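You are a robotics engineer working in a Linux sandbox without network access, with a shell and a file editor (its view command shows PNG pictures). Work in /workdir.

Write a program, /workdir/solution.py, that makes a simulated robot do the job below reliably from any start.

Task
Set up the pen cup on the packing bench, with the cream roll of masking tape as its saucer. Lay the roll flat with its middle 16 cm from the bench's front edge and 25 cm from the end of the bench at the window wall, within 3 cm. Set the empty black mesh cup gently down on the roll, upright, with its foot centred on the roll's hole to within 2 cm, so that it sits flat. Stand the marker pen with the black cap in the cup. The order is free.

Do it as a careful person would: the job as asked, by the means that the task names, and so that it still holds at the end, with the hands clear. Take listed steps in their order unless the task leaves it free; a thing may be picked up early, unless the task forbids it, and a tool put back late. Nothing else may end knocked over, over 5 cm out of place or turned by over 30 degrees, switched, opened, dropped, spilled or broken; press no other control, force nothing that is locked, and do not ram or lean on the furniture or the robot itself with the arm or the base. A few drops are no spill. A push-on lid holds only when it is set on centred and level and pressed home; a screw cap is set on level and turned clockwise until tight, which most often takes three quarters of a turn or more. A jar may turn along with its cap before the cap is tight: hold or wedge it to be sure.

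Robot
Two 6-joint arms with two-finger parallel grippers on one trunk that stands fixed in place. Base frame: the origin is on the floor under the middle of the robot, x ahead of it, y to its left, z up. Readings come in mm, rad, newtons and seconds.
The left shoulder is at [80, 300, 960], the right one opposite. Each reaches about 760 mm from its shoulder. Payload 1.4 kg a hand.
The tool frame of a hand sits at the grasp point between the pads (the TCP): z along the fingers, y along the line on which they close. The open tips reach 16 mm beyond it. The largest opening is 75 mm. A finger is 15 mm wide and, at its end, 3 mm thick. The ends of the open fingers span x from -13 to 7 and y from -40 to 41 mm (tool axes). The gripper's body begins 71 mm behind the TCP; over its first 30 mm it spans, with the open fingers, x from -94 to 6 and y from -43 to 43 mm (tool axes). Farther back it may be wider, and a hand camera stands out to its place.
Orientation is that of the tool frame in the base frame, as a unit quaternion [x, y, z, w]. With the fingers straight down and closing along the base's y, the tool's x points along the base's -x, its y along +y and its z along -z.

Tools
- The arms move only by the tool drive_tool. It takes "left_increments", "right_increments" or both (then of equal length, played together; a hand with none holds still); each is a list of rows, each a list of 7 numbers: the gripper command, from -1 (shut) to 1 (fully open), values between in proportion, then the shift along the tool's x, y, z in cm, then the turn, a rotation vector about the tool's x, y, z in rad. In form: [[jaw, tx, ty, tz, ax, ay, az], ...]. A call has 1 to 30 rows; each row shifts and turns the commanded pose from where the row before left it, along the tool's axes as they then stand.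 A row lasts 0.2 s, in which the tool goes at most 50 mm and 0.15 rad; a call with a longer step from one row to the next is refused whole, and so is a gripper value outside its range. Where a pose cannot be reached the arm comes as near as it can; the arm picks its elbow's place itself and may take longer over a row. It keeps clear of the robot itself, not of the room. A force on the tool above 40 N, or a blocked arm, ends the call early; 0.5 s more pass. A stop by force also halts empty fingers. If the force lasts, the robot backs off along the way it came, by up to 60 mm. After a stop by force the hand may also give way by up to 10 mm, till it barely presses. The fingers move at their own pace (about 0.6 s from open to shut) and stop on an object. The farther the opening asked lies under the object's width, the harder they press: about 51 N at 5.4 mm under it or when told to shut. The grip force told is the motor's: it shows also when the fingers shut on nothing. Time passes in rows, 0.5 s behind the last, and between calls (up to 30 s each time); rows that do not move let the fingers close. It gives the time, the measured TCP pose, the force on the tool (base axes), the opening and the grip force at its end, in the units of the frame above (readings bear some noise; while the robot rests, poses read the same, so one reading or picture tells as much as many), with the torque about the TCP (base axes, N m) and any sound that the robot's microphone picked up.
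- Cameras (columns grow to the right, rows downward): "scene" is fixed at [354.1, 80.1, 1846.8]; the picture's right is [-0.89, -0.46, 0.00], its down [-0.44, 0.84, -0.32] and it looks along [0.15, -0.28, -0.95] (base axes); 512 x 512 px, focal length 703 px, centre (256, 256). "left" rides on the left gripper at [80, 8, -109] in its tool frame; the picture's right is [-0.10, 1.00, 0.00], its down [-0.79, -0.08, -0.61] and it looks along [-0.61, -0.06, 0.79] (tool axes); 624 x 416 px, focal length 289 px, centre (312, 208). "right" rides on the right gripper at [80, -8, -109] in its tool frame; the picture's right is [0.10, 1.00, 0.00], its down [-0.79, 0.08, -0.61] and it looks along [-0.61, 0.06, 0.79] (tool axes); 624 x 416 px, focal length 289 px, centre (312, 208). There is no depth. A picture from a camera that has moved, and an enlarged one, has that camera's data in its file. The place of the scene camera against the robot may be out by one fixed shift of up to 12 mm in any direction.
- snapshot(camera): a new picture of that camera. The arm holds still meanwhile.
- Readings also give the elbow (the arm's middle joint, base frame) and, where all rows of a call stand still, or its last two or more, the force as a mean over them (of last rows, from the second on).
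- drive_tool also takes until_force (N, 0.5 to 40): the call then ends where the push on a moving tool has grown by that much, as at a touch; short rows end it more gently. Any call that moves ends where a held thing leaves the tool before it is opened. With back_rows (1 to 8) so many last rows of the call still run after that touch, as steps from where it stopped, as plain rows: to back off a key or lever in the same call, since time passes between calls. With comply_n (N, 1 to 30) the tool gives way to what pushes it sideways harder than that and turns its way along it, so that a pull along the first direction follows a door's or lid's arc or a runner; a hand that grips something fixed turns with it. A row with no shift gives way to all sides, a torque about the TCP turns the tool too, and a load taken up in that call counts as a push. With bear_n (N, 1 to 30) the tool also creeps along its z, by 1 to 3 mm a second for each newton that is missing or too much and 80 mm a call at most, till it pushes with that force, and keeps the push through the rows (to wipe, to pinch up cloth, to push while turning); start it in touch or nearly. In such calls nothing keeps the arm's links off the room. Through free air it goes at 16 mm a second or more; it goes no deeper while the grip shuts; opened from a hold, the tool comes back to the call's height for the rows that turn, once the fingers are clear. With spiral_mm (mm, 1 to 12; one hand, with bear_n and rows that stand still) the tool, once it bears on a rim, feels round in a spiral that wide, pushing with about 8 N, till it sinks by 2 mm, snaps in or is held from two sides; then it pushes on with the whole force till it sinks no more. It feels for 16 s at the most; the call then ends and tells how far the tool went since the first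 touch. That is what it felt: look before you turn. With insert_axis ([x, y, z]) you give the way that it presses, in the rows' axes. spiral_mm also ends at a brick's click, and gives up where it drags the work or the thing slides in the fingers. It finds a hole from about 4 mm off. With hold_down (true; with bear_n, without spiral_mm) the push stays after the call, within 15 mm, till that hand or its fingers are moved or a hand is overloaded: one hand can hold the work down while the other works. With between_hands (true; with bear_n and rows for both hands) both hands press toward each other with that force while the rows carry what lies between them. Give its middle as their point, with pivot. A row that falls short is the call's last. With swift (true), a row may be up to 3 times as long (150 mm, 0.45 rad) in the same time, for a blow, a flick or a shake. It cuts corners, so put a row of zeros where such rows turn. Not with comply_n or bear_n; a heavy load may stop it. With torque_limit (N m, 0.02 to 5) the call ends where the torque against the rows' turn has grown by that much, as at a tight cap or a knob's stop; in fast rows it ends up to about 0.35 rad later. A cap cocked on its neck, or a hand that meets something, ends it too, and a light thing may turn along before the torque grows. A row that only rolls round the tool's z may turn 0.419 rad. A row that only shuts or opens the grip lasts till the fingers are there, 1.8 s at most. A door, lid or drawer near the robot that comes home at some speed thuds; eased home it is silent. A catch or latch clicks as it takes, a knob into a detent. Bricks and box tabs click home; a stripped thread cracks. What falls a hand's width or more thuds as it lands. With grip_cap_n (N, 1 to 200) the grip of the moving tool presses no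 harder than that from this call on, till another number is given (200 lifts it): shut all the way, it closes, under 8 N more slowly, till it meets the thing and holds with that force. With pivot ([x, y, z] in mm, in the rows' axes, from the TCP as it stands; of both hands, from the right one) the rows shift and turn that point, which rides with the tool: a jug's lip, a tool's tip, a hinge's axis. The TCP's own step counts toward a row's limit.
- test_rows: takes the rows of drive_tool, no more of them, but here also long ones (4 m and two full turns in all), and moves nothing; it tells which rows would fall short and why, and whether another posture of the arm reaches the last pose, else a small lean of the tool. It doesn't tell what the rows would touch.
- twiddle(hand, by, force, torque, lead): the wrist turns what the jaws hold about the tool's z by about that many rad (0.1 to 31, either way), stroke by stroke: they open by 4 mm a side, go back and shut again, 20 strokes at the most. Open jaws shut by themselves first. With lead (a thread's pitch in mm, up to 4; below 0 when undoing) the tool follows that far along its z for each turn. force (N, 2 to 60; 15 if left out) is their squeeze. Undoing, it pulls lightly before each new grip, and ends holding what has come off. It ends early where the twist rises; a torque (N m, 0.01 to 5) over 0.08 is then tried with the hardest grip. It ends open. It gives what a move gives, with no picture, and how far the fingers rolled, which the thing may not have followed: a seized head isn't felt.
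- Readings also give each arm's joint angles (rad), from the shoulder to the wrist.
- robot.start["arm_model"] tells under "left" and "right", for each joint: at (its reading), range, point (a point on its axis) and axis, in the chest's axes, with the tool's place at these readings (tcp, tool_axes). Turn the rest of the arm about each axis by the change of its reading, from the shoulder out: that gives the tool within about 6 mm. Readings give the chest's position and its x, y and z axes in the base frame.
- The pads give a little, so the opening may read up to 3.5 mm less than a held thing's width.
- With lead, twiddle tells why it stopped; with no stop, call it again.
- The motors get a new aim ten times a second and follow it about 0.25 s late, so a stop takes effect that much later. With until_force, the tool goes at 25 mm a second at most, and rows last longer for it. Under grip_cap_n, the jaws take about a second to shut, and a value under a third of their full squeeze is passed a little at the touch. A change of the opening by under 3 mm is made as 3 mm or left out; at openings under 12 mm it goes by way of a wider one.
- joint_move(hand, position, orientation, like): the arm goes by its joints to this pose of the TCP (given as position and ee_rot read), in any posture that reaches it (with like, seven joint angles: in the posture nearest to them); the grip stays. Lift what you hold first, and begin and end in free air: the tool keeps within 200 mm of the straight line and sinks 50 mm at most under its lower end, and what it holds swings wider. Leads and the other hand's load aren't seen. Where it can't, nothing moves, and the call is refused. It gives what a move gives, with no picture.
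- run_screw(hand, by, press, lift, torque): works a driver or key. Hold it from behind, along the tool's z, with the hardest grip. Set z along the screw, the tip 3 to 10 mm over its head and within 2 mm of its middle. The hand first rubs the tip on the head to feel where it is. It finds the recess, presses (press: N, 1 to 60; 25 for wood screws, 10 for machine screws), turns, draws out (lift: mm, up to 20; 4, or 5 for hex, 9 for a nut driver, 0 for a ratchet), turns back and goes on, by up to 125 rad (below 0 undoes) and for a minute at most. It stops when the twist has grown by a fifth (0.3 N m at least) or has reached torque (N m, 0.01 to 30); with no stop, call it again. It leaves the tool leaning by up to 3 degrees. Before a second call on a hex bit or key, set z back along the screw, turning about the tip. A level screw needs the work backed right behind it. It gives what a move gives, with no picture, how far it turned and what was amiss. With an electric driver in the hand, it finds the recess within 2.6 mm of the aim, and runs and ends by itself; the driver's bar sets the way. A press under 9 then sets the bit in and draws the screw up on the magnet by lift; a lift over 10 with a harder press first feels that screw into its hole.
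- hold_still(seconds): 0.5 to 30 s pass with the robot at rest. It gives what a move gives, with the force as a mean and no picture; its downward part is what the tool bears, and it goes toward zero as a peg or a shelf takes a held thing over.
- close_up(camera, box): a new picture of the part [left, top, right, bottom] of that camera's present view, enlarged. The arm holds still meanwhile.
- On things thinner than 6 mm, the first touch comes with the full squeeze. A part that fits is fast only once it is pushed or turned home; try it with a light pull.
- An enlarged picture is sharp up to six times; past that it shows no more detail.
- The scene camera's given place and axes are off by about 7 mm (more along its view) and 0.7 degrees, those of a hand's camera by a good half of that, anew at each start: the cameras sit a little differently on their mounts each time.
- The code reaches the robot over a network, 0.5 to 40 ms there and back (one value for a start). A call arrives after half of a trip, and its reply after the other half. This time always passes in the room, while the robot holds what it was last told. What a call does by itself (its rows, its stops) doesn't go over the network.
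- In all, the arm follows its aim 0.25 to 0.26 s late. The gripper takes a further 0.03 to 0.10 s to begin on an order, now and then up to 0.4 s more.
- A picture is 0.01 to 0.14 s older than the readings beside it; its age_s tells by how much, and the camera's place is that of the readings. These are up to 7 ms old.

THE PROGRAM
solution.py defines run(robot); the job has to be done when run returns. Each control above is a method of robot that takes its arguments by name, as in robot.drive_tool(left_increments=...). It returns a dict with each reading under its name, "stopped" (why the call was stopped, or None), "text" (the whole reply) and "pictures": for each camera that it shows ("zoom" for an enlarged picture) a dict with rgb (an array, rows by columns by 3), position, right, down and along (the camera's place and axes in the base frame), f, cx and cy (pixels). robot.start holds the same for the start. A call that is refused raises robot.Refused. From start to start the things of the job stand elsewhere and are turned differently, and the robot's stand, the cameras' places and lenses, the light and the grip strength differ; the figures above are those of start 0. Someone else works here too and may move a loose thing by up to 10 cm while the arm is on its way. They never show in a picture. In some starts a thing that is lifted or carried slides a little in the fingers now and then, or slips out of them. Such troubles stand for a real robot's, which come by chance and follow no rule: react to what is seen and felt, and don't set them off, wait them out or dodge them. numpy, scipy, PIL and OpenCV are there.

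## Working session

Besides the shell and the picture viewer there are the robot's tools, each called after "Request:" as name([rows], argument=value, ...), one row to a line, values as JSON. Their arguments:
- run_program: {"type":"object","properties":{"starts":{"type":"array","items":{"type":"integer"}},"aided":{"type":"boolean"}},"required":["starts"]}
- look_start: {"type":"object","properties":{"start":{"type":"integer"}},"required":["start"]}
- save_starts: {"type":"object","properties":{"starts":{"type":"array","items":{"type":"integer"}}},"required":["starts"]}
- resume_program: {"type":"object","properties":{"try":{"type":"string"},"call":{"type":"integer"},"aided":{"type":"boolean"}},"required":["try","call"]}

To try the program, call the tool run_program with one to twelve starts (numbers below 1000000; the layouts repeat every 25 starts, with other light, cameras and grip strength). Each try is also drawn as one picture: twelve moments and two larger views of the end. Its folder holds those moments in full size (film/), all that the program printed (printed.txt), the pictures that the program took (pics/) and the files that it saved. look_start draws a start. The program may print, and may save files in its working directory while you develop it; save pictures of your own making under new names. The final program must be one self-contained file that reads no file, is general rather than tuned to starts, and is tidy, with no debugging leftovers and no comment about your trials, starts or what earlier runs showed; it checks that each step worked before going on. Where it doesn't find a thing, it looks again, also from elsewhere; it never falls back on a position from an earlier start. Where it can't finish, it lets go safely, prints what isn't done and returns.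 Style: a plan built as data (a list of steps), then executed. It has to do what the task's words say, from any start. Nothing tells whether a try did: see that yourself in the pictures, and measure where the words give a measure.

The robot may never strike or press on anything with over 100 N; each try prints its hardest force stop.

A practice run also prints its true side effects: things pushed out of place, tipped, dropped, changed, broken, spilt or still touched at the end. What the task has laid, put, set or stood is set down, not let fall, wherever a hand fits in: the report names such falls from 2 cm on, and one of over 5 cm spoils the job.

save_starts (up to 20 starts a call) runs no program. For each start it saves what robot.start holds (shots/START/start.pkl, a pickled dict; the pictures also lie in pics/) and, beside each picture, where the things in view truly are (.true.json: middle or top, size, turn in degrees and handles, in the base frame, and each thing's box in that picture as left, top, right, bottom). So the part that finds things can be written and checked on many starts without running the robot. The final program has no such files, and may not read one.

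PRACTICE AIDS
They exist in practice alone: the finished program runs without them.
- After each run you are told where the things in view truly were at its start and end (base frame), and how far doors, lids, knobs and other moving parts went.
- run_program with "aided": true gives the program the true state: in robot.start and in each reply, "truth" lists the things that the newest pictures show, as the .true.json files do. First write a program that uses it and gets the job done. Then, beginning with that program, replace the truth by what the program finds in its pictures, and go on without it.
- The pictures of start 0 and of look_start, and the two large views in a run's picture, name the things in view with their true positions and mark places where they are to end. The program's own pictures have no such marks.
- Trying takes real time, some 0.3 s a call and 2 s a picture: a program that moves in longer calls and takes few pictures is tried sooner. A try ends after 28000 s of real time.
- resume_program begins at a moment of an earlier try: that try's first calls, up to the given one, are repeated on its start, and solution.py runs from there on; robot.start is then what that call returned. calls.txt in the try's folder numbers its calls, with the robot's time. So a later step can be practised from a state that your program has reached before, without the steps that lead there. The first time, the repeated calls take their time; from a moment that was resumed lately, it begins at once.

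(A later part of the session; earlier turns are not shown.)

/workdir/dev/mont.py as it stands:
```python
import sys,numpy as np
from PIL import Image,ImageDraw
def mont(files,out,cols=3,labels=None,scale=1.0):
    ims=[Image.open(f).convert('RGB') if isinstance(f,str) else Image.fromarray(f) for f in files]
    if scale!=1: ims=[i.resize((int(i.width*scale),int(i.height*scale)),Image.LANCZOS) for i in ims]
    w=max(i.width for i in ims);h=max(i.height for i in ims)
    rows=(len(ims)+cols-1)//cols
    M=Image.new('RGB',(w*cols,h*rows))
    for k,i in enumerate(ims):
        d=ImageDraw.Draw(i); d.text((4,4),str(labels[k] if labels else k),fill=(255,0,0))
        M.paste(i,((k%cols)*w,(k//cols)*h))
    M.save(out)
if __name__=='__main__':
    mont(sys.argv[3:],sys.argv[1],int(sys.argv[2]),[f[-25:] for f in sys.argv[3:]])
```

```bash
cd /workdir && cat src/4_job.py
```

```text
# ---------------------------------------------------------------- the job

RESTS = {  # how each thing may have come to rest: range of its tilt, range of its height over the bench, samples
    ROLL: (((0, 0), (0, 0), 50000), ((4, 25), (0, 0), 250000)),
    CUP: (((0, 0), (0, 25), 50000), ((4, 35), (0, 8), 300000), ((90, 90), (0, 0), 300000),
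          ((35, 88), (0, 12), 600000)),
    PEN: (((90, 90), (0, 0), 900000), ((70, 110), (0, 25), 1500000)),
}
LEVEL, ANY_WAY = (0.001, 0.001, 0.05), 0.05


class Job:
    def __init__(self, robot):
        self.robot = robot
        self.right, self.left = Hand(robot, "right"), Hand(robot, "left")
        self.hands = self.right, self.left
        self.bench = None
        self.scene_shift = np.zeros(3)
        self.wood = None

    @property
    def things(self):
        return self.bench.things

    # -- looking

    def scene(self, box=None):
        """The scene camera's view, or a part of it enlarged, with the arms masked."""
        if box is None:
            picture = self.robot.snapshot(camera="scene")["pictures"]["scene"]
        else:
            picture = self.robot.close_up(camera="scene", box=box)["pictures"]["zoom"]
        view = View(picture, self.wood)
        view.eye = view.eye + self.scene_shift
        self.wood = self.wood or view.wood
        for hand in self.hands:
            hand.hide_from(view)
        return view

    def close_up(self, view, point, size=85.0):
        half = max(43, int(size * view.scale(point)))
        x, y = np.clip(view.project(point), half, [view.width - half, view.height - half]).astype(int).tolist()
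        return self.scene([x - half, y - half, x + half, y + half])

    def mask_cup(self, view, shape):
        if shape is ROLL and CUP in self.things:
            view.hide(self.things[CUP].skin(), 2)

    def seek_in_scene(self, view, shape):
        """Looks for a thing anywhere on the bench, and measures it in an enlarged picture."""
        self.mask_cup(view, shape)
        best = Thing(shape, np.zeros(3), UP)
        for tilts, lift, count in RESTS[shape]:
            swing = np.array(LEVEL if tilts[0] == tilts[1] else ANY_WAY)
            places = strewn(shape, self.bench.spot(250, 270), 330, tilts, count, lift)
            rough = view.search(shape, *places, shift=(10, 10, 6), swing=2 * swing)
            if rough.quality > 0.6 * shape.sure:
                close = self.close_up(view, rough.middle)
                self.mask_cup(close, shape)
                found = close.search_near(rough, (1.5, 1.5, 5), ANY_WAY, 2000)
                flat = close.search_near(found.levelled(), (1.5, 1.5, 5), np.array(LEVEL), 2000)
                found = flat if flat.quality > found.quality - 0.1 else found
                if found.quality > best.quality + 0.08:
                    best = found
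            if best.quality > shape.sure + 0.17:
                break
        return best if best.sure else None

    def seek_by_hand(self, shape):
        """Looks for a thing with the hands' cameras, from several places."""
        for hand, back, along in ((self.right, 130, 110), (self.right, 300, 130), (self.right, 200, 300),
                                  (self.left, 110, 420), (self.left, 260, 330)):
            spot = self.bench.spot(back, along)
            out = hand.outward(spot)
            try:
                self.travel(hand, Pose(spot - 130 * out + 175 * UP, tilted(out, np.radians(32))), 40)
            except Trouble:
                continue
            view = hand.look()
            self.mask_cup(view, shape)
            self.park(hand)
            for tilts, lift, count in RESTS[shape]:
                found = view.search_near(view.search(shape, *strewn(shape, spot, 150, tilts, count // 2, lift)), 3.0)
                if found.quality > shape.sure + 0.1 and abs(found.top - BENCH_TOP) < 160:
                    return found
        return None

    def find_bench(self):
        found = find_corner(self.scene())
        for hand in self.hands:
            found = found or find_corner(hand.look())
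        if found is None:
            raise Trouble("the bench's edges are not to be seen")
        self.bench = Bench(*found)
        view = self.scene()
        roll = self.seek_in_scene(view, ROLL)
        if roll and roll.tilt < 0.1:
            # The roll's known size tells how high the camera is over the bench.
            self.scene_shift = (BENCH_TOP + ROLL.length / 2 - roll.middle[2]) * UP
            self.bench = Bench(*(find_corner(self.scene()) or found))

    def find_pen_in_cup(self, view):
        cup, count = self.things[CUP], 60000
        ends = [cup.along(height) + level(unit(level(RANDOM.normal(size=(count, 3)))) * 30
                                          * RANDOM.uniform(size=(count, 1)) ** 0.4) for height in (-45, 49)]
        rising = unit(ends[1] - ends[0])
        axes = rising * RANDOM.choice([-1, 1], (count, 1))
        pen = self.close_up(view, cup.middle, 100).search(PEN, ends[0] + rising * PEN.length / 2, axes, 3.0, 0.05)
        return pen if pen.quality > 0.4 else None

    def survey(self):
        """Takes the hands out of the way and finds everything anew."""
        for hand in self.hands:
            self.park(hand)
        if self.bench is None:
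            self.find_bench()
        known, self.bench.things = self.things, {}
        self.bench.pen_stands = False
        view = self.scene()
        try:
            for shape in (CUP, ROLL, PEN):
                found = self.seek_in_scene(view.copy(), shape)
                if shape is PEN and not (found and self.bench.gap(found.middle, self.things[CUP]) > 0):
                    found = self.find_pen_in_cup(view)
                    self.bench.pen_stands = found is not None
                found = found or self.seek_by_hand(shape)
                if found is None:
                    raise Trouble(f"the {shape.name} is not to be found")
                self.things[shape] = found
            for shape in (ROLL, CUP, PEN):
                self.settle(self.things[shape], view.eye)
        finally:
            self.bench.things = {**known, **self.things}
        self.bench.map_clutter(view)

    def settle(self, thing, eye=None):
        """Notes a thing's place. One that is all but level is level, and as high as what bears it: that is
        surer than its size in a picture, so it is moved to that height along the line from the eye."""
        axis, middle, roll = thing.axis, thing.middle, self.things[ROLL]
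        if angle_between(axis, thing.levelled().axis) < (0.1 if thing.shape is PEN else 0.035):
            axis = thing.levelled().axis
            on_roll = thing.shape is not ROLL and self.bench.gap(middle, roll) < -8
            rise = BENCH_TOP + on_roll * ROLL.length + half_height(thing.shape, axis) - middle[2]
            middle = middle + rise * (UP if eye is None else (eye - middle) / (eye - middle)[2])
        self.things[thing.shape] = Thing(thing.shape, middle, axis)

    def recheck(self, shapes):
        """Checks in the scene camera, as far as the arms let it see, that things are where they were, and
        follows those that were moved. Tells which of them it saw."""
        view, saw = self.scene(), set()
        for hand in self.hands:
            if hand.load:
                view.hide(hand.held.skin(), 5)
        for shape in (shape for shape in (CUP, PEN, ROLL) if shape in shapes):
            if CUP in shapes:
                self.mask_cup(view, shape)
            known, swing = self.things[shape], 2 * np.array(LEVEL)
            fit = view.refine(known, (5, 5, 0.5), swing)
            if fit.quality < shape.sure + 0.15:
                tilts, lift = np.degrees([known.tilt] * 2), (0, 25 * (shape is CUP))
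                places = strewn(shape, known.middle, 125, tilts, 200000 if shape is PEN else 30000, lift)
                other = view.search(shape, *places, shift=(10, 10, 2), swing=swing)
                if other.quality > max(shape.sure + 0.1, fit.quality + 0.2) and other.share > 0.4:
                    fit = other
            if fit.sure:
                saw.add(shape)
                if norm(fit.middle - known.middle) > 6 or angle_between(fit.axis, known.axis) > 0.1:
                    print(f"the {shape.name} has been moved by {norm(fit.middle - known.middle):.0f} mm")
                    self.settle(fit, view.eye)
            elif fit.share > 0.7 and fit.quality < 0.6 * shape.sure:
                raise Trouble(f"the {shape.name} is no longer where it was")
        return saw

    def sight(self, view, shape, spread):
        """Finds a resting thing in the view of a hand's camera."""
        known = self.things[shape]
        self.mask_cup(view, shape)
        swing = (0.004, 0.004, 0.04) if shape is PEN else min(0.03, spread / 250)
        seen = view.search_near(known, (spread, spread, min(spread, 12.0)), swing, 20000 if spread < 10 else 60000)
        if not seen.sure:
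            tilts, count = np.degrees([known.tilt] * 2), 600000 if shape is PEN else 100000
            lift = known.bottom - BENCH_TOP + np.array([-spread, spread])
            rough = view.search(shape, *strewn(shape, known.middle, 120, tilts, count, lift), swing=swing)
            seen = view.search_near(rough, 3.0, swing)
        if not seen.sure:
            raise Trouble(f"the hand doesn't see the {shape.name}")
        return seen

    def home_in(self, hand, shape, spread, trust):
        """Ties the hand's frame to a thing if it is seen within trust of its known place. If not, the thing
        has been moved: it is followed, and False is told."""
        view = hand.look()
        if hand.load:
            view.hide(hand.held.skin(), 4)
        seen, known = self.sight(view, shape, spread), self.things[shape]
        if seen.apart(known, trust):
            print(f"the {shape.name} has been moved by {norm(seen.middle - known.middle):.0f} mm")
            self.settle(seen)
            return False
        hand.match(seen, known, hand.pose)
        return True

    def check_load(self, hand):
        """Makes sure that the thing is still in the fingers, and measures how it sits there now."""
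        shape = hand.load.shape
        if hand.opening < WIDTH[shape][0]:
            raise Trouble(f"the {shape.name} has slipped out of the fingers")
        view = hand.look()
        seen = view.search_near(hand.held, 2.5, 0.03, 6000)
        if seen.quality < 0.8 * shape.sure:
            seen = view.search_near(hand.held, 8.0, 0.15, 60000)
        if seen.quality >= 0.8 * shape.sure:
            hand.hold(seen)

    # -- moving about

    def travel(self, hand, end, margin, pace=32.0):
        for share in (1.0, 0.75, 0.5, 0.3, 0.1):
            path = self.bench.route(hand, end, share * margin)
            if path:
                hand.follow(path, pace)
                return
        raise Trouble(f"there is no clear way for the {hand.name} hand")

    def raised(self, hand, pose, margin):
        """The pose, lifted as far as is needed to keep the hand and its load clear of everything."""
        return pose.moved(max(0.0, self.bench.lack_of(hand, pose, margin)) * UP)

    def park(self, hand):
        if hand.parked:
            return
        axes = tilted(np.array([1.0, 0, 0]), 0.5)
        rest = Pose(hand.base + [250, -10 * hand.side, 45] - hand.bias, axes @ hand.twist)
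        if self.bench is None:
            risen = hand.pose.moved(max(0.0, BENCH_TOP + 125 - hand.pose.at[2]) * UP)
            hand.follow(Pose(np.array([risen.at, rest.at]), np.array([risen.axes, rest.axes])))
        else:
            self.travel(hand, rest, 28)
        if norm(hand.read.at - hand.aim.at) > 9:
            hand.aim = hand.read
        hand.parked = True

    # -- taking and putting

    def choose(self, shape, placing_for, hands, to_stand):
        """The cheapest hand and grasp with which the thing can be both taken and put."""
        thing = self.things[shape]
        ways = grasps(shape, to_stand)
        each = [grasp.pose(thing) for grasp, _ in ways]
        poses = Pose(np.array([pose.at for pose in each]), np.array([pose.axes for pose in each]))
        hovers = np.array([grasp.hover(thing) for grasp, _ in ways])
        best = np.inf, None, None
        for hand in hands:
            costs = np.array([cost for _, cost in ways]) + strain(hand, poses, hovers) + 10 * (hand is self.left)
            able = np.flatnonzero(np.isfinite(costs))
            tips, rest = hand.hull(OPENING[shape])
            costs[able] += self.bench.crowding(poses[able].carry(rest), {shape}, 8.0)
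            costs[able] += self.bench.crowding(poses[able].carry(tips), {shape}, -5.0)
            for k in np.argsort(costs):
                if costs[k] >= best[0]:
                    break
                back = poses.axes[k].T
                load = Thing(shape, back @ (thing.middle - poses.at[k]), back @ thing.axis)
                cost = costs[k] + placing_for(load, back @ UP).best(self.bench, hand, shape)[1]
                if cost < best[0]:
                    best = cost, hand, ways[k][0]
        return best[1:]

    def can_take(self, shape, placing_for, to_stand=False):
        return self.choose(shape, placing_for, self.hands, to_stand)[0] is not None

    def stand_off(self, hand, thing, pose, margin):
        """A pose short of a grasp, within reach, from which the camera shows the whole thing."""
        out = hand.outward(pose.at)
        if thing.shape is PEN:
            shift, axes = 70 * UP - 20 * out - 10 * pose.heading, pose.axes
        else:
            back, up = (55, 65) if thing.shape is ROLL else (95, 42)
            shift = up * UP - back * pose.heading
            axes = tilted(pose.heading, min(angle_between(pose.axes[:, 2], -UP), np.radians(48)))
        for nearer, lean, share in product((0, 30, 60, 100), (0.0, 0.15, 0.3, 0.5), (1.0, 0.75)):
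            off = Pose(pose.at + share * shift - nearer * out, turn(lean * np.cross(out, UP)) @ axes)
            off = self.raised(hand, off, margin)
            if hand.slack(off) > 5:
                return off
        raise Trouble(f"the {hand.name} hand has no place to see the {thing.shape.name} from")

    def first_sight(self, hand, shape, grasp):
        """Ties the hand's frame to a thing from short of the grasp; False if the thing has been moved. Unless
        the hand sees it where it is known to be, a later picture of the scene has to show it still there."""
        thing = self.things[shape]
        margin, spread = (26, 8.0) if hand.matched else (38, 18.0)
        self.travel(hand, self.stand_off(hand, thing, grasp.pose(thing), margin), margin)
        view, pose = hand.look(), hand.pose
        saw = self.recheck(self.things)
        if self.things[shape] is not thing:
            return False
        seen = self.sight(view, shape, spread)
        if shape not in saw and (not hand.matched or seen.apart(thing, 20)):
            self.park(hand)
            if shape not in self.recheck(self.things):
                raise Trouble(f"the {shape.name} is not to be seen")
            if self.things[shape] is not thing:
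                return False
        hand.match(seen, thing, pose)
        if hand.parked:
            self.travel(hand, self.stand_off(hand, thing, grasp.pose(thing), 26), 26)
        return True

    def approach(self, shape, placing_for, to_stand):
        """Brings a hand over a thing, by sight. Tells the hand, the pose for the grasp and the one over it."""
        for _ in range(4):
            hand, grasp = self.choose(shape, placing_for, self.hands, to_stand)
            if hand is None:
                raise Trouble(f"no hand can take the {shape.name} where it is")
            self.park(self.left if hand is self.right else self.right)
            hand.set_jaw(OPENING[shape])
            if not self.first_sight(hand, shape, grasp):
                continue
            thing, grasp = self.things[shape], self.choose(shape, placing_for, (hand,), to_stand)[1]
            if grasp is None:
                continue
            pose = grasp.pose(thing)
            over = pose.moved(grasp.hover(thing))
            self.travel(hand, over, 12, 16.0)
            hand.reach(over, 4.0)
            if self.home_in(hand, shape, 4.0, 14):
                return hand, pose, over
        raise Trouble(f"the {shape.name} doesn't stay put")

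    def take(self, shape, placing_for, to_stand=False):
        hand, pose, over = self.approach(shape, placing_for, to_stand)
        thing = self.things[shape]
        if shape is not PEN and thing.tilt > 0.1:
            hand.reach(over, 2.0)
            hand.reach(pose)
        elif hand.sink(pose.moved(10 * UP), 0.0) > 6:
            raise Trouble(f"the fingers met something over the {shape.name}")
        if not self.home_in(hand, shape, 2.5, 9):
            raise Trouble(f"the {shape.name} is not between the fingers")
        miss = level(pose.at - hand.pose.at)
        if norm(miss) > 4:
            hand.reach(Pose(hand.pose.at + miss, pose.axes), 3.0, tries=2)
        if hand.sink(pose, 4.0 if shape is PEN else 0.0) > 6:
            raise Trouble(f"the fingers met something over the {shape.name}")
        hand.set_jaw(0.0)
        low, high = WIDTH[shape]
        if not low < hand.opening < high:
            raise Trouble(f"the fingers missed the {shape.name}")
        hand.hold(thing)
        was_up = hand.pose.axes.T @ UP
        hand.origin = thing, was_up, hand.bias, hand.twist
        hand.reach(hand.pose.moved(24 * UP - 4 * hand.outward(pose.at)), 5.0, 6.0)
        self.check_load(hand)
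        return hand, was_up

    def carry(self, hand, placing):
        """Brings the load low over its place."""
        pose, cost = placing.best(self.bench, hand, hand.load.shape)
        if not np.isfinite(cost):
            raise Trouble(f"the {hand.load.shape.name} can't be put down as it is held")
        over = self.raised(hand, pose.moved(30 * UP), 20)
        self.travel(hand, over, 30, 16.0)
        hand.reach(over, 4.0)

    def lower(self, hand, placing):
        """Lowers the load until its place bears it."""
        shape = hand.load.shape
        pose, _ = placing.best(self.bench, hand, shape, near=hand.pose)
        hand.reach(Pose(level(pose.at) + max(hand.pose.at[2], pose.at[2] + 16) * UP, pose.axes), 2.0)
        if hand.sink(pose.moved(-5 * UP), 14.0 if shape is PEN else 9.0) > 17:
            raise Trouble(f"the {shape.name} met something on its way down")

    def release(self, hand):
        """Opens the fingers and draws them off what they held."""
        thing = hand.held
        self.things[thing.shape], hand.load = thing, None
        if thing.shape is PEN and abs(thing.axis[2]) > 0.7:
            hand.set_jaw(46.0)
            hand.reach(hand.pose.moved(32 * UP - 12 * hand.pose.heading), 6.0, 6.0)
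            hand.reach(hand.pose.moved(10 * UP - 60 * hand.pose.heading), 8.0)
        else:
            hand.set_jaw(hand.opening + 15)
            hand.reach(hand.pose.moved(HOVER * UP), 6.0, 6.0)

    def shift(self, shape, spot_of, pointing=None):
        """Takes a thing and puts it down flat at the spot that spot_of tells."""
        def placing_for(load, up):
            return flat_on(spot_of(), pointing)(load, up)

        hand, was_up = self.take(shape, placing_for)
        others = set(self.things) - self.bench.riders(shape)
        self.recheck(others)
        for _ in range(3):
            spot = spot_of()
            self.carry(hand, placing_for(hand.load, was_up))
            self.check_load(hand)
            self.recheck(others)
            if norm(spot_of() - spot) < 15:
                self.lower(hand, placing_for(hand.load, was_up))
                self.release(hand)
                return
        raise Trouble(f"the place for the {shape.name} doesn't stay put")

    def give_up_load(self, hand):
        """Puts what the hand holds back where it came from, or else down where it is."""
        thing, was_up, hand.bias, hand.twist = hand.origin
        placing = flat_on(level(thing.middle) + thing.bottom * UP, thing.axis)(hand.load, was_up)
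        try:
            self.carry(hand, placing)
            self.lower(hand, placing)
        except Trouble:
            if hand.opening >= WIDTH[hand.load.shape][0]:
                hand.sink(hand.pose.moved((BENCH_TOP - hand.held.bottom) * UP), 4.0)
        self.release(hand)

    def make_safe(self):
        """After trouble: puts down what a hand still holds, and draws the fingers clear."""
        for hand in (hand for hand in self.hands if not hand.parked):
            try:
                if hand.load and hand.opening >= WIDTH[hand.load.shape][0]:
                    self.give_up_load(hand)
                else:
                    if hand.load:
                        self.things[hand.load.shape], hand.load = hand.held, None
                    hand.set_jaw(max(hand.opening, 30.0))
                    hand.reach(hand.pose.moved(HOVER * UP), 8.0, 6.0)
            except Trouble as trouble:
                hand.load = None
                print(trouble)
            hand.matched = False

    # -- the steps

    def roll_spot(self):
        spot = self.bench.spot(FROM_FRONT, FROM_END)
        for shape in self.in_the_way():
            raise Trouble(f"the {shape.name} is in the roll's way")
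        return spot

    def in_the_way(self):
        spot = self.bench.spot(FROM_FRONT, FROM_END)
        return [shape for shape in (PEN, CUP) if self.bench.gap(spot, self.things[shape]) < ROLL.radius + 4]

    def set_aside(self, shape):
        """Puts the cup or the pen on a free place near an arm, where it is easy to take again."""
        def bother(rest):
            base = min((hand.base for hand in self.hands), key=lambda base: norm(base - rest.middle))
            way = level(rest.middle - base)
            return max(norm(way), 400) + 0.2 * norm(rest.middle - self.things[shape].middle) + 60 * unit(way) @ rest.axis

        axes = (self.bench.ways[1], -self.bench.ways[1]) if shape is PEN else (UP,)
        rests = [Thing(shape, self.bench.spot(back, along) + half_height(shape, axis) * UP, axis)
                 for back in range(35, 300, 35) for along in range(65, 480, 35) for axis in axes]
        for rest in sorted((rest for rest in rests if self.bench.has_room(rest, 35)), key=bother)[:24]:
            spot = level(rest.middle) + BENCH_TOP * UP
            if norm(rest.middle - self.things[shape].middle) > 25 and self.can_take(shape, flat_on(spot, rest.axis)):
                self.shift(shape, lambda: spot, rest.axis)
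                return
        raise Trouble(f"the {shape.name} can't be put aside")

    def roll_lies(self):
        roll = self.things[ROLL]
        return roll.tilt < 0.07 and norm(level(roll.middle - self.bench.spot(FROM_FRONT, FROM_END))) < 18

    def lay_roll(self):
        roll = self.things[ROLL]
        covering = [shape for shape in (PEN, CUP) if self.bench.gap(roll.middle, self.things[shape]) < ROLL.radius - 8]
        blocking = [shape for shape in covering + self.in_the_way() if shape is CUP or not self.bench.pen_stands]
        if blocking:
            self.set_aside(blocking[0])
        else:
            self.shift(ROLL, self.roll_spot)

    def cup_sits(self):
        offset = self.things[CUP].foot - self.things[ROLL].along(ROLL.length / 2)
        if self.things[CUP].tilt > 0.06:
            return False
        return norm(offset) < 18.5 if self.bench.pen_stands else norm(offset) < 16.5 and offset @ self.bench.ways[0] > 3

    def set_cup(self):
        if not self.bench.pen_stands and self.bench.gap(self.things[ROLL].middle, self.things[PEN]) < CUP.radius + 4:
            self.set_aside(PEN)
        else:
            self.shift(CUP, lambda: self.things[ROLL].along(ROLL.length / 2) + CUP_OFFSET * self.bench.ways[0])

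    def into_cup(self, load, was_up=None):
        cup = self.things[CUP]
        return into(cup, unit(level(cup.middle - self.things[ROLL].middle)))(load, was_up)

    def stand_pen(self):
        if not self.can_take(PEN, self.into_cup, to_stand=True):
            self.set_aside(PEN)
            return
        hand, _ = self.take(PEN, self.into_cup, to_stand=True)
        self.recheck({CUP})
        placing = self.into_cup(hand.load)
        pose, cost = placing.best(self.bench, hand, PEN)
        if not np.isfinite(cost):
            raise Trouble("the pen can't be stood up as it is held")
        # The wrist sags anew when it is raised, so the cup is measured from near that posture, with room to spare.
        dip = max(0.0, angle_between(pose.axes[:, 2], -UP) - np.radians(56)) * np.cross(UP, pose.heading)
        before = self.raised(hand, Pose(pose.at + 12 * UP - 100 * pose.heading, turn(dip) @ pose.axes), 40)
        self.travel(hand, before, 40, 14.0)
        self.check_load(hand)
        if not self.home_in(hand, CUP, 12.0, 30):
            raise Trouble("the cup is no longer on the roll")
        placing = self.into_cup(hand.load)
        pose, _ = placing.best(self.bench, hand, PEN, near=hand.pose)
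        over = pose.moved(placing.lift * UP)
        hand.reach(Pose(level(hand.pose.at) + over.at[2] * UP, pose.axes), 5.0, 16.0)
        self.check_load(hand)
        pose, _ = self.into_cup(hand.load).best(self.bench, hand, PEN, near=hand.pose)
        hand.reach(pose.moved(placing.lift * UP), 3.0, 14.0)
        self.lower(hand, self.into_cup(hand.load))
        self.release(hand)


@dataclass
class Step:
    name: str
    done: Callable[[], bool]
    do: Callable[[], None]
    tries: int = 7


def run(robot):
    job = Job(robot)
    plan = [
        Step("lay the roll at its place", job.roll_lies, job.lay_roll),
        Step("set the cup on the roll", job.cup_sits, job.set_cup),
        Step("stand the pen in the cup", lambda: job.bench.pen_stands, job.stand_pen),
    ]
    left, blind = plan, 0
    while blind < 3:
        try:
            job.survey()
            left, blind = [step for step in plan if not step.done()], 0
            if not left or left[0].tries == 0:
                break
            left[0].tries -= 1
            print(left[0].name)
            left[0].do()
        except (Trouble, robot.Refused) as trouble:
            print(trouble)
            blind += 1
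            job.make_safe()
    for step in left:
        print("not done:", step.name)
    if not left:
        print("all done")
```

```bash
cd /workdir && cat dev/hook.py && cat dev/lk.py dev/of.py dev/ev2.py && python3 dev/lk.py 13/31 46 59 60 -z && grep -n "" runs/013_start31/log.txt | sed -n 1,200p | cut -c1-170 | grep -v "play" | tail -70
```

```text
# ======== development hook ========
import pickle as _pk, time as _tm, traceback as _tb
import builtins as _bi
_LOG=[]
def print(*a):
    m=' '.join(str(x) for x in a); _LOG.append(m)
    if not m.startswith(('   ','lay the','set the','stand the')): _bi.print(m)
np.set_printoptions(precision=1,suppress=True,linewidth=220)
_T={}; _LOOKS=[]; _S={'t':0,'n':0,'npic':0,'job':None}
_NAME={'roll':'masking tape','cup':'pen pot','pen':'marker pen'}
def _tr():
    return ' '.join(f"{k}{[int(x) for x in _T[n]['centre']]}t{_T[n]['tilt']}" for k,n in _NAME.items() if n in _T)
class _Proxy:
    def __init__(s,r): s._r=r; s.start=r.start; s.Refused=r.Refused; s._up(r.start)
    def _up(s,rep):
        for t in rep.get('truth',[]) or []:
            o=_T.get(t['name']); _T[t['name']]=t; j=_S['job']
            if o and j and t['name'] in _NAME.values() and norm(np.subtract(o['centre'],t['centre']))>8 and not any(h.load and _NAME[h.load.shape.name]==t['name'] for h in j.hands) and _S.get('rel')!=t['name']:
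                print(f"   ** TRUE MOVE {t['name']} {o['centre']} yaw {o['yaw']} -> {t['centre']} yaw {t['yaw']} call {_S['n']} tag {_S.get('tag')}")
            if _S.get('rel')==t['name']: _S['rel']=None
        _S['t']=rep.get('t',_S['t'])
    def __getattr__(s,n):
        f=getattr(s._r,n)
        def g(**k):
            rep=f(**k); _S['rep']=rep; s._up(rep); _S['n']+=1
            if rep.get('stopped') or 'sound' in rep.get('text','').lower() or 'short' in rep.get('text',''): print('   !! call',_S['n'],rep.get('stopped'),[l for l in rep['text'].split('\n') if not l.startswith(('left_','right_','chest','t:')) and 'allow a turn' not in l])
            return rep
        return g
_vi=View.__init__
def _vinit(s,picture,wood=None):
    _vi(s,picture,wood); s._png=cv2.imencode('.png',picture['rgb'])[1]; s._pic={k:v for k,v in picture.items() if k!='rgb'}; s._id=_S['npic']; _S['npic']+=1; s._fits=[]; _S['view']=s
    _LOOKS.append(dict(png=s._png,pic=s._pic,wood=wood,fits=s._fits,truth={k:dict(_T[n]) for k,n in _NAME.items() if n in _T},call=_S['n'],tag=_S.get('tag')))
View.__init__=_vinit
def _rec(v,fit,guess=None):
    v._fits.append(dict(eye=v.eye,axes=v.axes,hidden=cv2.imencode('.png',v.hidden)[1],shape=fit.shape.name,middle=fit.middle,axis=fit.axis,q=fit.quality,share=fit.share,guess=None if guess is None else (guess.middle,guess.axis),tag=_S.get('tag')))
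_se=View.search
def _search(s,shape,*a,**k):
    _S['in']=True; f=_se(s,shape,*a,**k); _S['in']=False; _rec(s,f,_S.pop('guess',None))
    print(f"      v{s._id} search {shape.name} {f.middle} {f.axis.round(2).tolist()} q{f.quality:.2f} s{f.share:.2f}"); return f
View.search=_search
_sn=View.search_near
def _near(s,g,*a,**k): _S['guess']=g; return _sn(s,g,*a,**k)
View.search_near=_near
_rf=View.refine
def _refine(s,g,*a,**k):
    f=_rf(s,g,*a,**k)
    if not _S.get('in'): _rec(s,f,g); print(f"      v{s._id} refine {f.shape.name} d{f.middle-g.middle} q{f.quality:.2f} s{f.share:.2f}")
    return f
View.refine=_refine
def _wrap(cls,name,after):
    f=getattr(cls,name)
    def g(s,*a,**k):
        old=_S.get('tag')
        if cls is Job: _S['tag']=name
        try: r=f(s,*a,**k)
        finally: _S['tag']=old
        m=after(s,r,*a,**k)
        if m: print(f"   [{_S['n']} t{_S['t']:.0f}] {name}: {m}")
        return r
    setattr(cls,name,g)
_deg=lambda R:np.degrees(rotvec_of(R))
def _err(t):
    n=_NAME[t.shape.name]
    return t.middle-_T[n]['centre']-_S.get('off',0) if n in _T else None
def _sv(s,r):
    if _NAME['roll'] in _T: _S['off']=level(s.things[ROLL].middle-_T[_NAME['roll']]['centre'])
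    m=f"corner {s.bench.corner[:2]} {np.degrees(np.arctan2(s.bench.ways[0][1],s.bench.ways[0][0])):.1f} dz {s.scene_shift[2]:.1f} "+' '.join(f"{t.shape.name} {s.bench.local(t.middle)} z{t.middle[2]:.0f} t{np.degrees(t.tilt):.0f}" for t in s.things.values())+f" stands {s.bench.pen_stands} TRUE {_tr()}"
    return m
_wrap(Job,'survey',_sv)
_wrap(Hand,'match',lambda s,r,seen,known,pose:f"{s.name} {seen.shape.name} d{seen.middle-known.middle} {np.degrees(angle_between(seen.axis,known.axis)):.1f}deg bias {s.bias} twist {_deg(s.twist)} mounts {len(s.mounts)}")
_wrap(Hand,'sink',lambda s,r,pose,*a:f"miss {s.pose.at-pose.at} {_deg(s.pose.axes@pose.axes.T)} lag {s.read.at-s.aim.at} F {s.bearing}")
_wrap(Hand,'reach',lambda s,r,pose,*a,**k:f"miss {s.pose.at-pose.at} {_deg(s.pose.axes@pose.axes.T)} lag {s.read.at-s.aim.at}" if norm(s.pose.at-pose.at)>(a[0] if a else 2) else None)
_wrap(Hand,'set_jaw',lambda s,r,o:f"{o:.0f} -> {s.opening}" if o==0 else None)
_wrap(Job,'choose',lambda s,r,*a:None if r[0] is None else f"{r[0].name} tilt {np.degrees(r[1].tilt):.0f} turn {np.degrees(r[1].turn):.0f} side {r[1].side}")
_wrap(Job,'check_load',lambda s,r,h,*a:f"{h.load.middle} {h.load.axis.round(3).tolist()} tilt {np.degrees(h.held.tilt):.1f} err {_err(h.held)} open {h.opening} TRUE {_tr()}")
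_ji=Job.__init__
def _jinit(s,r): _ji(s,r); _S['job']=s
Job.__init__=_jinit
_jr=Job.release
def _rel(s,h):
    _S['rel']=n=_NAME[h.load.shape.name]; a=_T[n]['centre'] if n in _T else None; _jr(s,h)
    if a: print('   release',n,'fell',np.subtract(_T[n]['centre'],a))
Job.release=_rel
_wrap(Job,'recheck',lambda s,r,sh:'saw '+' '.join(x.name for x in r))
for _n in ('sight','release','make_safe'): _wrap(Job,_n,lambda *a:None)
_PL=[]
_pl=Hand.play
def _play(s,rows):
    try: _pl(s,rows)
    finally: _PL.append(dict(n=_S['n'],t=_S['t'],hand=s.name,aim=s.aim.at.copy(),aimR=s.aim.axes.copy(),read=s.read.at.copy(),readR=s.read.axes.copy(),pose=s.pose.at.copy(),force=_S['rep'].get(s.name+'_wrist_force'),q=_S['rep'].get(s.name+'_joint angles'),open=s.opening,rows=len(rows),sink=_S.get('sink'),load=s.load and s.load.shape.name,truth={k:(_T[n]['centre'],_T[n]['tilt']) for k,n in _NAME.items() if n in _T}))
Hand.play=_play
_sk=Hand.sink
def _sink(s,pose,*a,**k):
    _S['sink']=(_S['n'],pose.at.copy())
    try: return _sk(s,pose,*a,**k)
    finally: _S['sink']=None
Hand.sink=_sink
_run=run
def run(robot):
    t0=_tm.process_time()
    try: _run(_Proxy(robot))
    except Exception: _tb.print_exc(); print(_tb.format_exc()); print('CRASH')
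    print('cpu',round(_tm.process_time()-t0,1),'calls',_S['n'],'pics',_S['npic'])
    open('log.txt','w').write('\n'.join(_LOG)+'\n')
    _pk.dump(_LOOKS,open('looks.pkl','wb')); _pk.dump(_PL,open('plays.pkl','wb'))
import sys,pickle,glob,numpy as np,cv2
sys.path.insert(0,'/workdir/dev')
import sol
from mont import mont
SH={'roll':sol.ROLL,'cup':sol.CUP,'pen':sol.PEN}
def load(run):
    r,_,st=str(run).partition('/'); d=glob.glob(f'/workdir/runs/{int(r):03d}_start{st or "*"}')[0]
    return pickle.load(open(d+'/looks.pkl','rb'))
def view(L,fit=None):
    pic=dict(L['pic']); pic['rgb']=cv2.imdecode(L['png'],1)
    v=sol.View(pic,L['wood']); v.rgb=pic['rgb']
    if fit is not None:
        v.eye,v.axes=fit['eye'],fit['axes']; v.hidden=cv2.imdecode(fit['hidden'],0)
    return v
def pts(v,thing):
    p,t,i,c=sol.outline(thing,v.eye); fr=sol.eye_frames(thing.middle,thing.axis,v.eye)
    return v.project(thing.middle+p@fr)
def draw(v,things,zoom=False,k=2,size=620,mask=True):
    P=[pts(v,t) for t,_ in things]
    x0,y0,x1,y1=0,0,v.width,v.height
    if zoom and P:
        a=np.concatenate(P[-1:]); lo=a.min(0)-20; hi=a.max(0)+20; c=(lo+hi)/2; h=max(hi-lo)/2
        x0,y0,x1,y1=max(0,int(c[0]-h)),max(0,int(c[1]-h)),min(v.width,int(c[0]+h)),min(v.height,int(c[1]+h))
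        if x1-x0<10 or y1-y0<10: x0,y0,x1,y1=0,0,v.width,v.height
    k=size/max(x1-x0,y1-y0)
    im=v.rgb.copy()
    if mask:
        e=cv2.morphologyEx(v.hidden,cv2.MORPH_GRADIENT,np.ones((2,2),np.uint8))>0; im[e]=(im[e]*0.5+np.array([0,60,127])).astype(np.uint8)
    im=cv2.resize(im[y0:y1,x0:x1],None,fx=k,fy=k,interpolation=cv2.INTER_CUBIC)
    for p,(t,col) in zip(P,things):
        for q,s in zip(p,v.shows(p)):
            q=(q-[x0,y0]+0.5)*k-0.5
            if abs(q).max()<5000: cv2.circle(im,(int(round(q[0]*8)),int(round(q[1]*8))),10,col if s else (0,120,255),-1,cv2.LINE_AA,3)
    return im
if __name__=='__main__':
    args=[a for a in sys.argv[1:] if not a.startswith('-')]; z='-z' in sys.argv; raw='-r' in sys.argv
    ims=[];labs=[]
    run=args[0]; Ls=load(run)
    for a in args[1:]:
        if ':' in a: run,a=a.split(':'); Ls=load(run)
        a,_,f=a.partition('.')
        L=Ls[int(a)]; fits=L['fits']
        if f: fits=[fits[int(f)]]
        v=view(L,fits[-1] if fits else None)
        th=[(sol.Thing(SH[f['shape']],f['middle'],f['axis']),(255,0,0) if f['q']<SH[f['shape']].sure else (0,255,0)) for f in fits]
        im=draw(v,th,z,size=460 if len(args)>5 else 620)
        if raw and not z: im=draw(v,[],False,size=460 if len(args)>5 else 620,mask=False)
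        ims.append(im); labs.append(f"{run}:v{a} {L['tag']} "+' '.join(f"{f['shape']}{f['q']:.2f}" for f in fits[-3:]))
    mont(ims,'/workdir/view/a.png',3 if len(args)>5 else 2,labs)
"""measured vs true cup offset at surveys"""
import sys,glob,re,numpy as np
num=lambda s:np.array([float(x) for x in s.replace(',',' ').split()])
for r in sys.argv[1:]:
  for d in sorted(glob.glob(f'/workdir/runs/{int(r):03d}_start*'),key=lambda d:int(d.split('start')[-1])):
    o=[]
    for l in open(d+'/log.txt'):
        m=re.search(r'survey:.*cup \[(.*?)\] z(\d+) t(\d+) roll \[(.*?)\].*stands (\w+) TRUE roll\[(.*?)\].*cup\[(.*?)\]t(\d+)',l)
        if m and abs(num(m.group(7))[2]-924)<3:
            t=(num(m.group(7))-num(m.group(6)))[:2]; e=num(m.group(1))-num(m.group(4))-t
            s=f"{'P' if m.group(5)=='True' else '-'}({e[0]:.1f},{e[1]:.1f})"+(f"t{m.group(3)}" if m.group(3)!='0' else '')
            if s not in o: o.append(s)
    print(d.split('/')[-1],*o)
"""re-fit recorded scene close-ups of the cup; cup-roll offset vs truth"""
import sys,glob,pickle,numpy as np
sys.path.insert(0,'/workdir/dev')
import sol,lk
from multiprocessing import Pool
np.set_printoptions(precision=1,suppress=True,linewidth=200)
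def job(d):
    Ls=pickle.load(open(d+'/looks.pkl','rb')); out=[]; seen=set()
    for i,L in enumerate(Ls):
        if L['tag']=='survey' and L['pic']['f']>1000 and L['fits'] and L['fits'][0]['shape']=='cup' and L['truth']:
            T=L['truth']['cup']; key=(tuple(T['centre']),L['truth']['pen']['centre'][2]>900)
            if key in seen or T['tilt']>10: continue
            seen.add(key)
            R=next((M for M in Ls[i:i+6] if M['pic']['f']>1000 and M['fits'] and M['fits'][0]['shape']=='roll'),None)
            if R is None: continue
            f=L['fits'][0]; v=lk.view(L,f); g=sol.Thing(sol.CUP,f['guess'][0],sol.UP)
            a=v.search_near(g,(1.5,1.5,5),np.array(sol.LEVEL),2000); b=v.search_near(g,(1.5,1.5,5),0.05,2000)
            def fix(m,z,eye): return m+(z-m[2])*(eye-m)/(eye-m)[2]
            off=fix(R['fits'][0]['middle'],862.5,v.eye)-R['truth']['roll']['centre']
            out.append((d.split('/')[-1],i,T['tilt'],key[1],(fix(a.middle,T['centre'][2],v.eye)-off-T['centre'])[:2],a.middle[2]-T['centre'][2],a.quality,np.degrees(b.tilt),b.quality,T['centre'][2]))
    return out
if __name__=='__main__':
    ds=[d for r in sys.argv[1:] for d in sorted(glob.glob(f'/workdir/runs/{int(r):03d}_*'))]
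    with Pool(2) as p: R=[x for r in p.map(job,ds) for x in r]
    for r in R:
        if r[2]>1 or r[6]<0.7 or r[7]>2 or (r[9]>910 and np.linalg.norm(r[4])>2): print(*r[:5],f"dz {r[5]:.0f} q{r[6]:.2f} | free tilt {r[7]:.1f} q{r[8]:.2f} z{r[9]}")
    on=[r for r in R if r[9]>910 and r[2]<2]
    print(len(R),len(on),'mean',np.mean([r[4] for r in on],0),'sd',np.std([r[4] for r in on],0),'dz',np.percentile([r[5] for r in R],[0,10,50,90,100]),'q',100*np.percentile([r[6] for r in R],[0,10,50]),'tilt',np.percentile([r[7] for r in R if r[2]<1],[50,90,100]))
131:      v44 search cup [560.8 -51.2 911.3] [-0.0, -0.0, 1.0] q0.46 s1.00
132:      v45 search cup [560.9 -50.5 923.6] [-0.02, -0.02, 1.0] q0.56 s1.00
133:      v45 search cup [560.1 -51.5 917.9] [-0.0, -0.0, 1.0] q0.47 s1.00
134:      v44 search cup [555.3 -52.2 917.9] [0.11, 0.02, 0.99] q0.68 s1.00
135:      v46 search cup [554.6 -52.3 939.3] [0.09, 0.03, 1.0] q0.53 s1.00
136:      v46 search cup [559.2 -50.  942.8] [0.0, -0.0, 1.0] q0.47 s1.00
137:      v44 search cup [593.  160.8 889.7] [1.0, 0.08, 0.0] q0.48 s0.47
138:      v47 search cup [592.8 159.7 899.8] [1.0, 0.09, 0.01] q0.40 s0.50
139:      v47 search cup [592.9 159.3 898.8] [1.0, 0.08, 0.0] q0.38 s0.49
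140:      v44 search cup [548.4 -55.3 923.7] [0.28, 0.09, 0.96] q0.49 s1.00
141:      v48 search cup [553.3 -52.  924.8] [0.14, 0.01, 0.99] q0.52 s1.00
142:      v48 search cup [559.3 -50.1 940.1] [-0.0, -0.0, 1.0] q0.44 s1.00
143:      v49 search cup [559.4 -47.4 914.3] [0.03, 0.0, 1.0] q0.73 s0.92
144:      v49 search cup [559.3 -47.4 914.3] [0.03, 0.0, 1.0] q0.73 s0.92
145:      v44 search roll [547.9 -52.6 867.4] [-0.0, 0.0, 1.0] q0.76 s0.59
146:      v50 search roll [548.5 -52.9 862.7] [-0.09, 0.02, 1.0] q0.97 s0.72
147:      v50 search roll [547.8 -52.7 862.3] [0.0, -0.0, 1.0] q0.99 s0.70
148:      v44 search pen [420.   -9.2 856. ] [-0.11, 0.99, -0.0] q1.00 s1.00
149:      v51 search pen [419.6  -9.  853.5] [-0.12, 0.99, 0.03] q1.00 s1.00
150:      v51 search pen [419.6  -9.1 853.7] [-0.12, 0.99, 0.0] q1.00 s1.00
151:   [127 t138] survey: corner [ 390.  -304.7] 0.8 dz 6.9 cup [172.8 255. ] z924 t0 roll [161.3 249.8] z862 t0 pen [ 34.4 295. ] z859 t90 stands False TRUE roll[552, -4
152:stand the pen in the cup
153:   [127 t138] choose: right tilt 14 turn 0 side 1
154:   [127 t138] choose: right tilt 14 turn 0 side 1
155:      v53 refine cup d[ 0.2 -3.4  0. ] q0.45 s1.00
156:      v53 search cup [557.4 -50.9 924.2] [0.0, -0.0, 1.0] q0.45 s1.00
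157:      v53 refine pen d[ 0.1 -0.4 -0. ] q1.00 s0.70
158:      v53 refine roll d[-0.3 -0.   0. ] q0.77 s0.55
159:   [131 t145] recheck: saw pen roll
160:      v52 search pen [416.4  -3.8 856.1] [-0.1, 0.99, -0.0] q1.00 s0.75
161:   [131 t145] match: right pen d[-3.9  5.4 -2.9] 0.9deg bias [-0.2  8.6 -1.9] twist [ 1.4  1.3 -1.5] mounts 5
162:   [131 t145] choose: right tilt 18 turn 0 side 1
163:      v54 search pen [423.8 -12.7 859. ] [-0.12, 0.99, 0.0] q1.00 s0.79
164:   [134 t148] match: right pen d[ 3.5 -3.5  0. ] 0.1deg bias [ 3.3  5.1 -1.9] twist [ 1.4  1.3 -1.5] mounts 5
165:   [138 t153] sink: miss [-0.2  0.5 -1.4] [-0.1  0.4 -0.2] lag [1.  2.  4.2] F 0.9
166:      v55 search pen [421.  -10.  859.7] [-0.12, 0.99, 0.0] q1.00 s0.74
167:   [139 t153] match: right pen d[ 0.7 -0.8  0.7] 0.2deg bias [ 4.   4.3 -1.2] twist [ 1.4  1.3 -1.5] mounts 5
168:   [142 t155] sink: miss [0.1 0.7 0.1] [ 0.1  0.2 -0.2] lag [1.5 2.1 5.8] F 2.8
169:   [143 t156] set_jaw: 0 -> 15.4
170:      v56 search pen [411.4 -11.7 882.6] [-0.12, 0.99, -0.02] q1.00 s0.54
171:   [146 t160] check_load: [44.3 -1.2 26.2] [0.943, -0.0, 0.331] tilt 91.0 err [-1.4 -2.   0.6] open 15.4 TRUE roll[552, -49, 862]t0 cup[564, -47, 924]t0 pen[417, -6, 
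172:      v57 refine cup d[ 0.1 -3.5  0. ] q0.43 s1.00
173:      v57 search cup [556.7 -51.1 917. ] [-0.0, -0.0, 1.0] q0.44 s1.00
174:   [147 t160] recheck: saw 
175:   !! call 148 stopped in row 11 (right hand): the held thing left the tool; the commanded pose is now the measured one ['stopped in row 11 (right hand): the held thi
176:the right hand was stopped: stopped in row 11 (right hand): the held thing left the tool; the commanded pose is now the measured one
177:      v58 search cup [560.9 -51.2 909.9] [-0.0, -0.0, 1.0] q0.48 s1.00
178:      v59 search cup [560.7 -50.5 923.7] [-0.02, -0.02, 1.0] q0.57 s1.00
179:      v59 search cup [559.9 -51.4 919. ] [0.0, -0.0, 1.0] q0.46 s1.00
180:      v58 search cup [555.3 -52.1 921.4] [0.1, 0.02, 0.99] q0.68 s1.00
181:      v60 search cup [554.6 -52.3 938.1] [0.09, 0.03, 1.0] q0.56 s1.00
182:      v60 search cup [559.3 -50.1 939.7] [-0.0, -0.0, 1.0] q0.46 s1.00
183:      v58 search cup [593.1 160.6 889.9] [1.0, 0.08, 0.0] q0.48 s0.47
184:      v61 search cup [592.7 158.6 907.9] [1.0, 0.09, 0.01] q0.40 s0.50
185:      v61 search cup [592.9 159.7 896.5] [1.0, 0.08, 0.0] q0.38 s0.49
186:      v58 search cup [ 844.  -208.2  906.9] [0.02, -0.98, 0.21] q0.60 s0.51
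187:      v62 search cup [ 844.2 -207.4  910.5] [0.03, -0.98, 0.22] q0.37 s0.53
188:      v62 search cup [ 844.2 -206.4  900.5] [0.03, -1.0, -0.0] q0.16 s0.52
189:      v58 search roll [547.6 -52.6 866.8] [0.0, 0.0, 1.0] q0.74 s0.58
190:      v63 search roll [548.3 -52.6 862.9] [-0.05, -0.01, 1.0] q1.00 s0.68
191:      v63 search roll [547.8 -52.7 862.3] [0.0, 0.0, 1.0] q0.99 s0.69
192:      v58 search pen [449.  -41.2 856.1] [-0.57, 0.82, -0.0] q1.00 s1.00
193:      v64 search pen [448.7 -41.  853.4] [-0.57, 0.82, 0.05] q1.00 s1.00
194:      v64 search pen [448.8 -41.1 854.2] [-0.57, 0.82, -0.0] q1.00 s1.00
195:   [158 t170] survey: corner [ 390.  -304.7] 0.8 dz 6.9 cup [174.2 251.8] z924 t0 roll [161.3 249.8] z862 t0 pen [ 63.  262.8] z859 t90 stands False TRUE roll[552, -4
196:stand the pen in the cup
197:   [158 t170] choose: right tilt 10 turn 4 side -1
198:   [158 t170] choose: right tilt 10 turn 4 side -1
199:      v66 refine cup d[-1.1 -0.3  0. ] q0.47 s1.00
200:      v66 search cup [557.1 -51.1 923.3] [0.0, -0.0, 1.0] q0.48 s1.00
```

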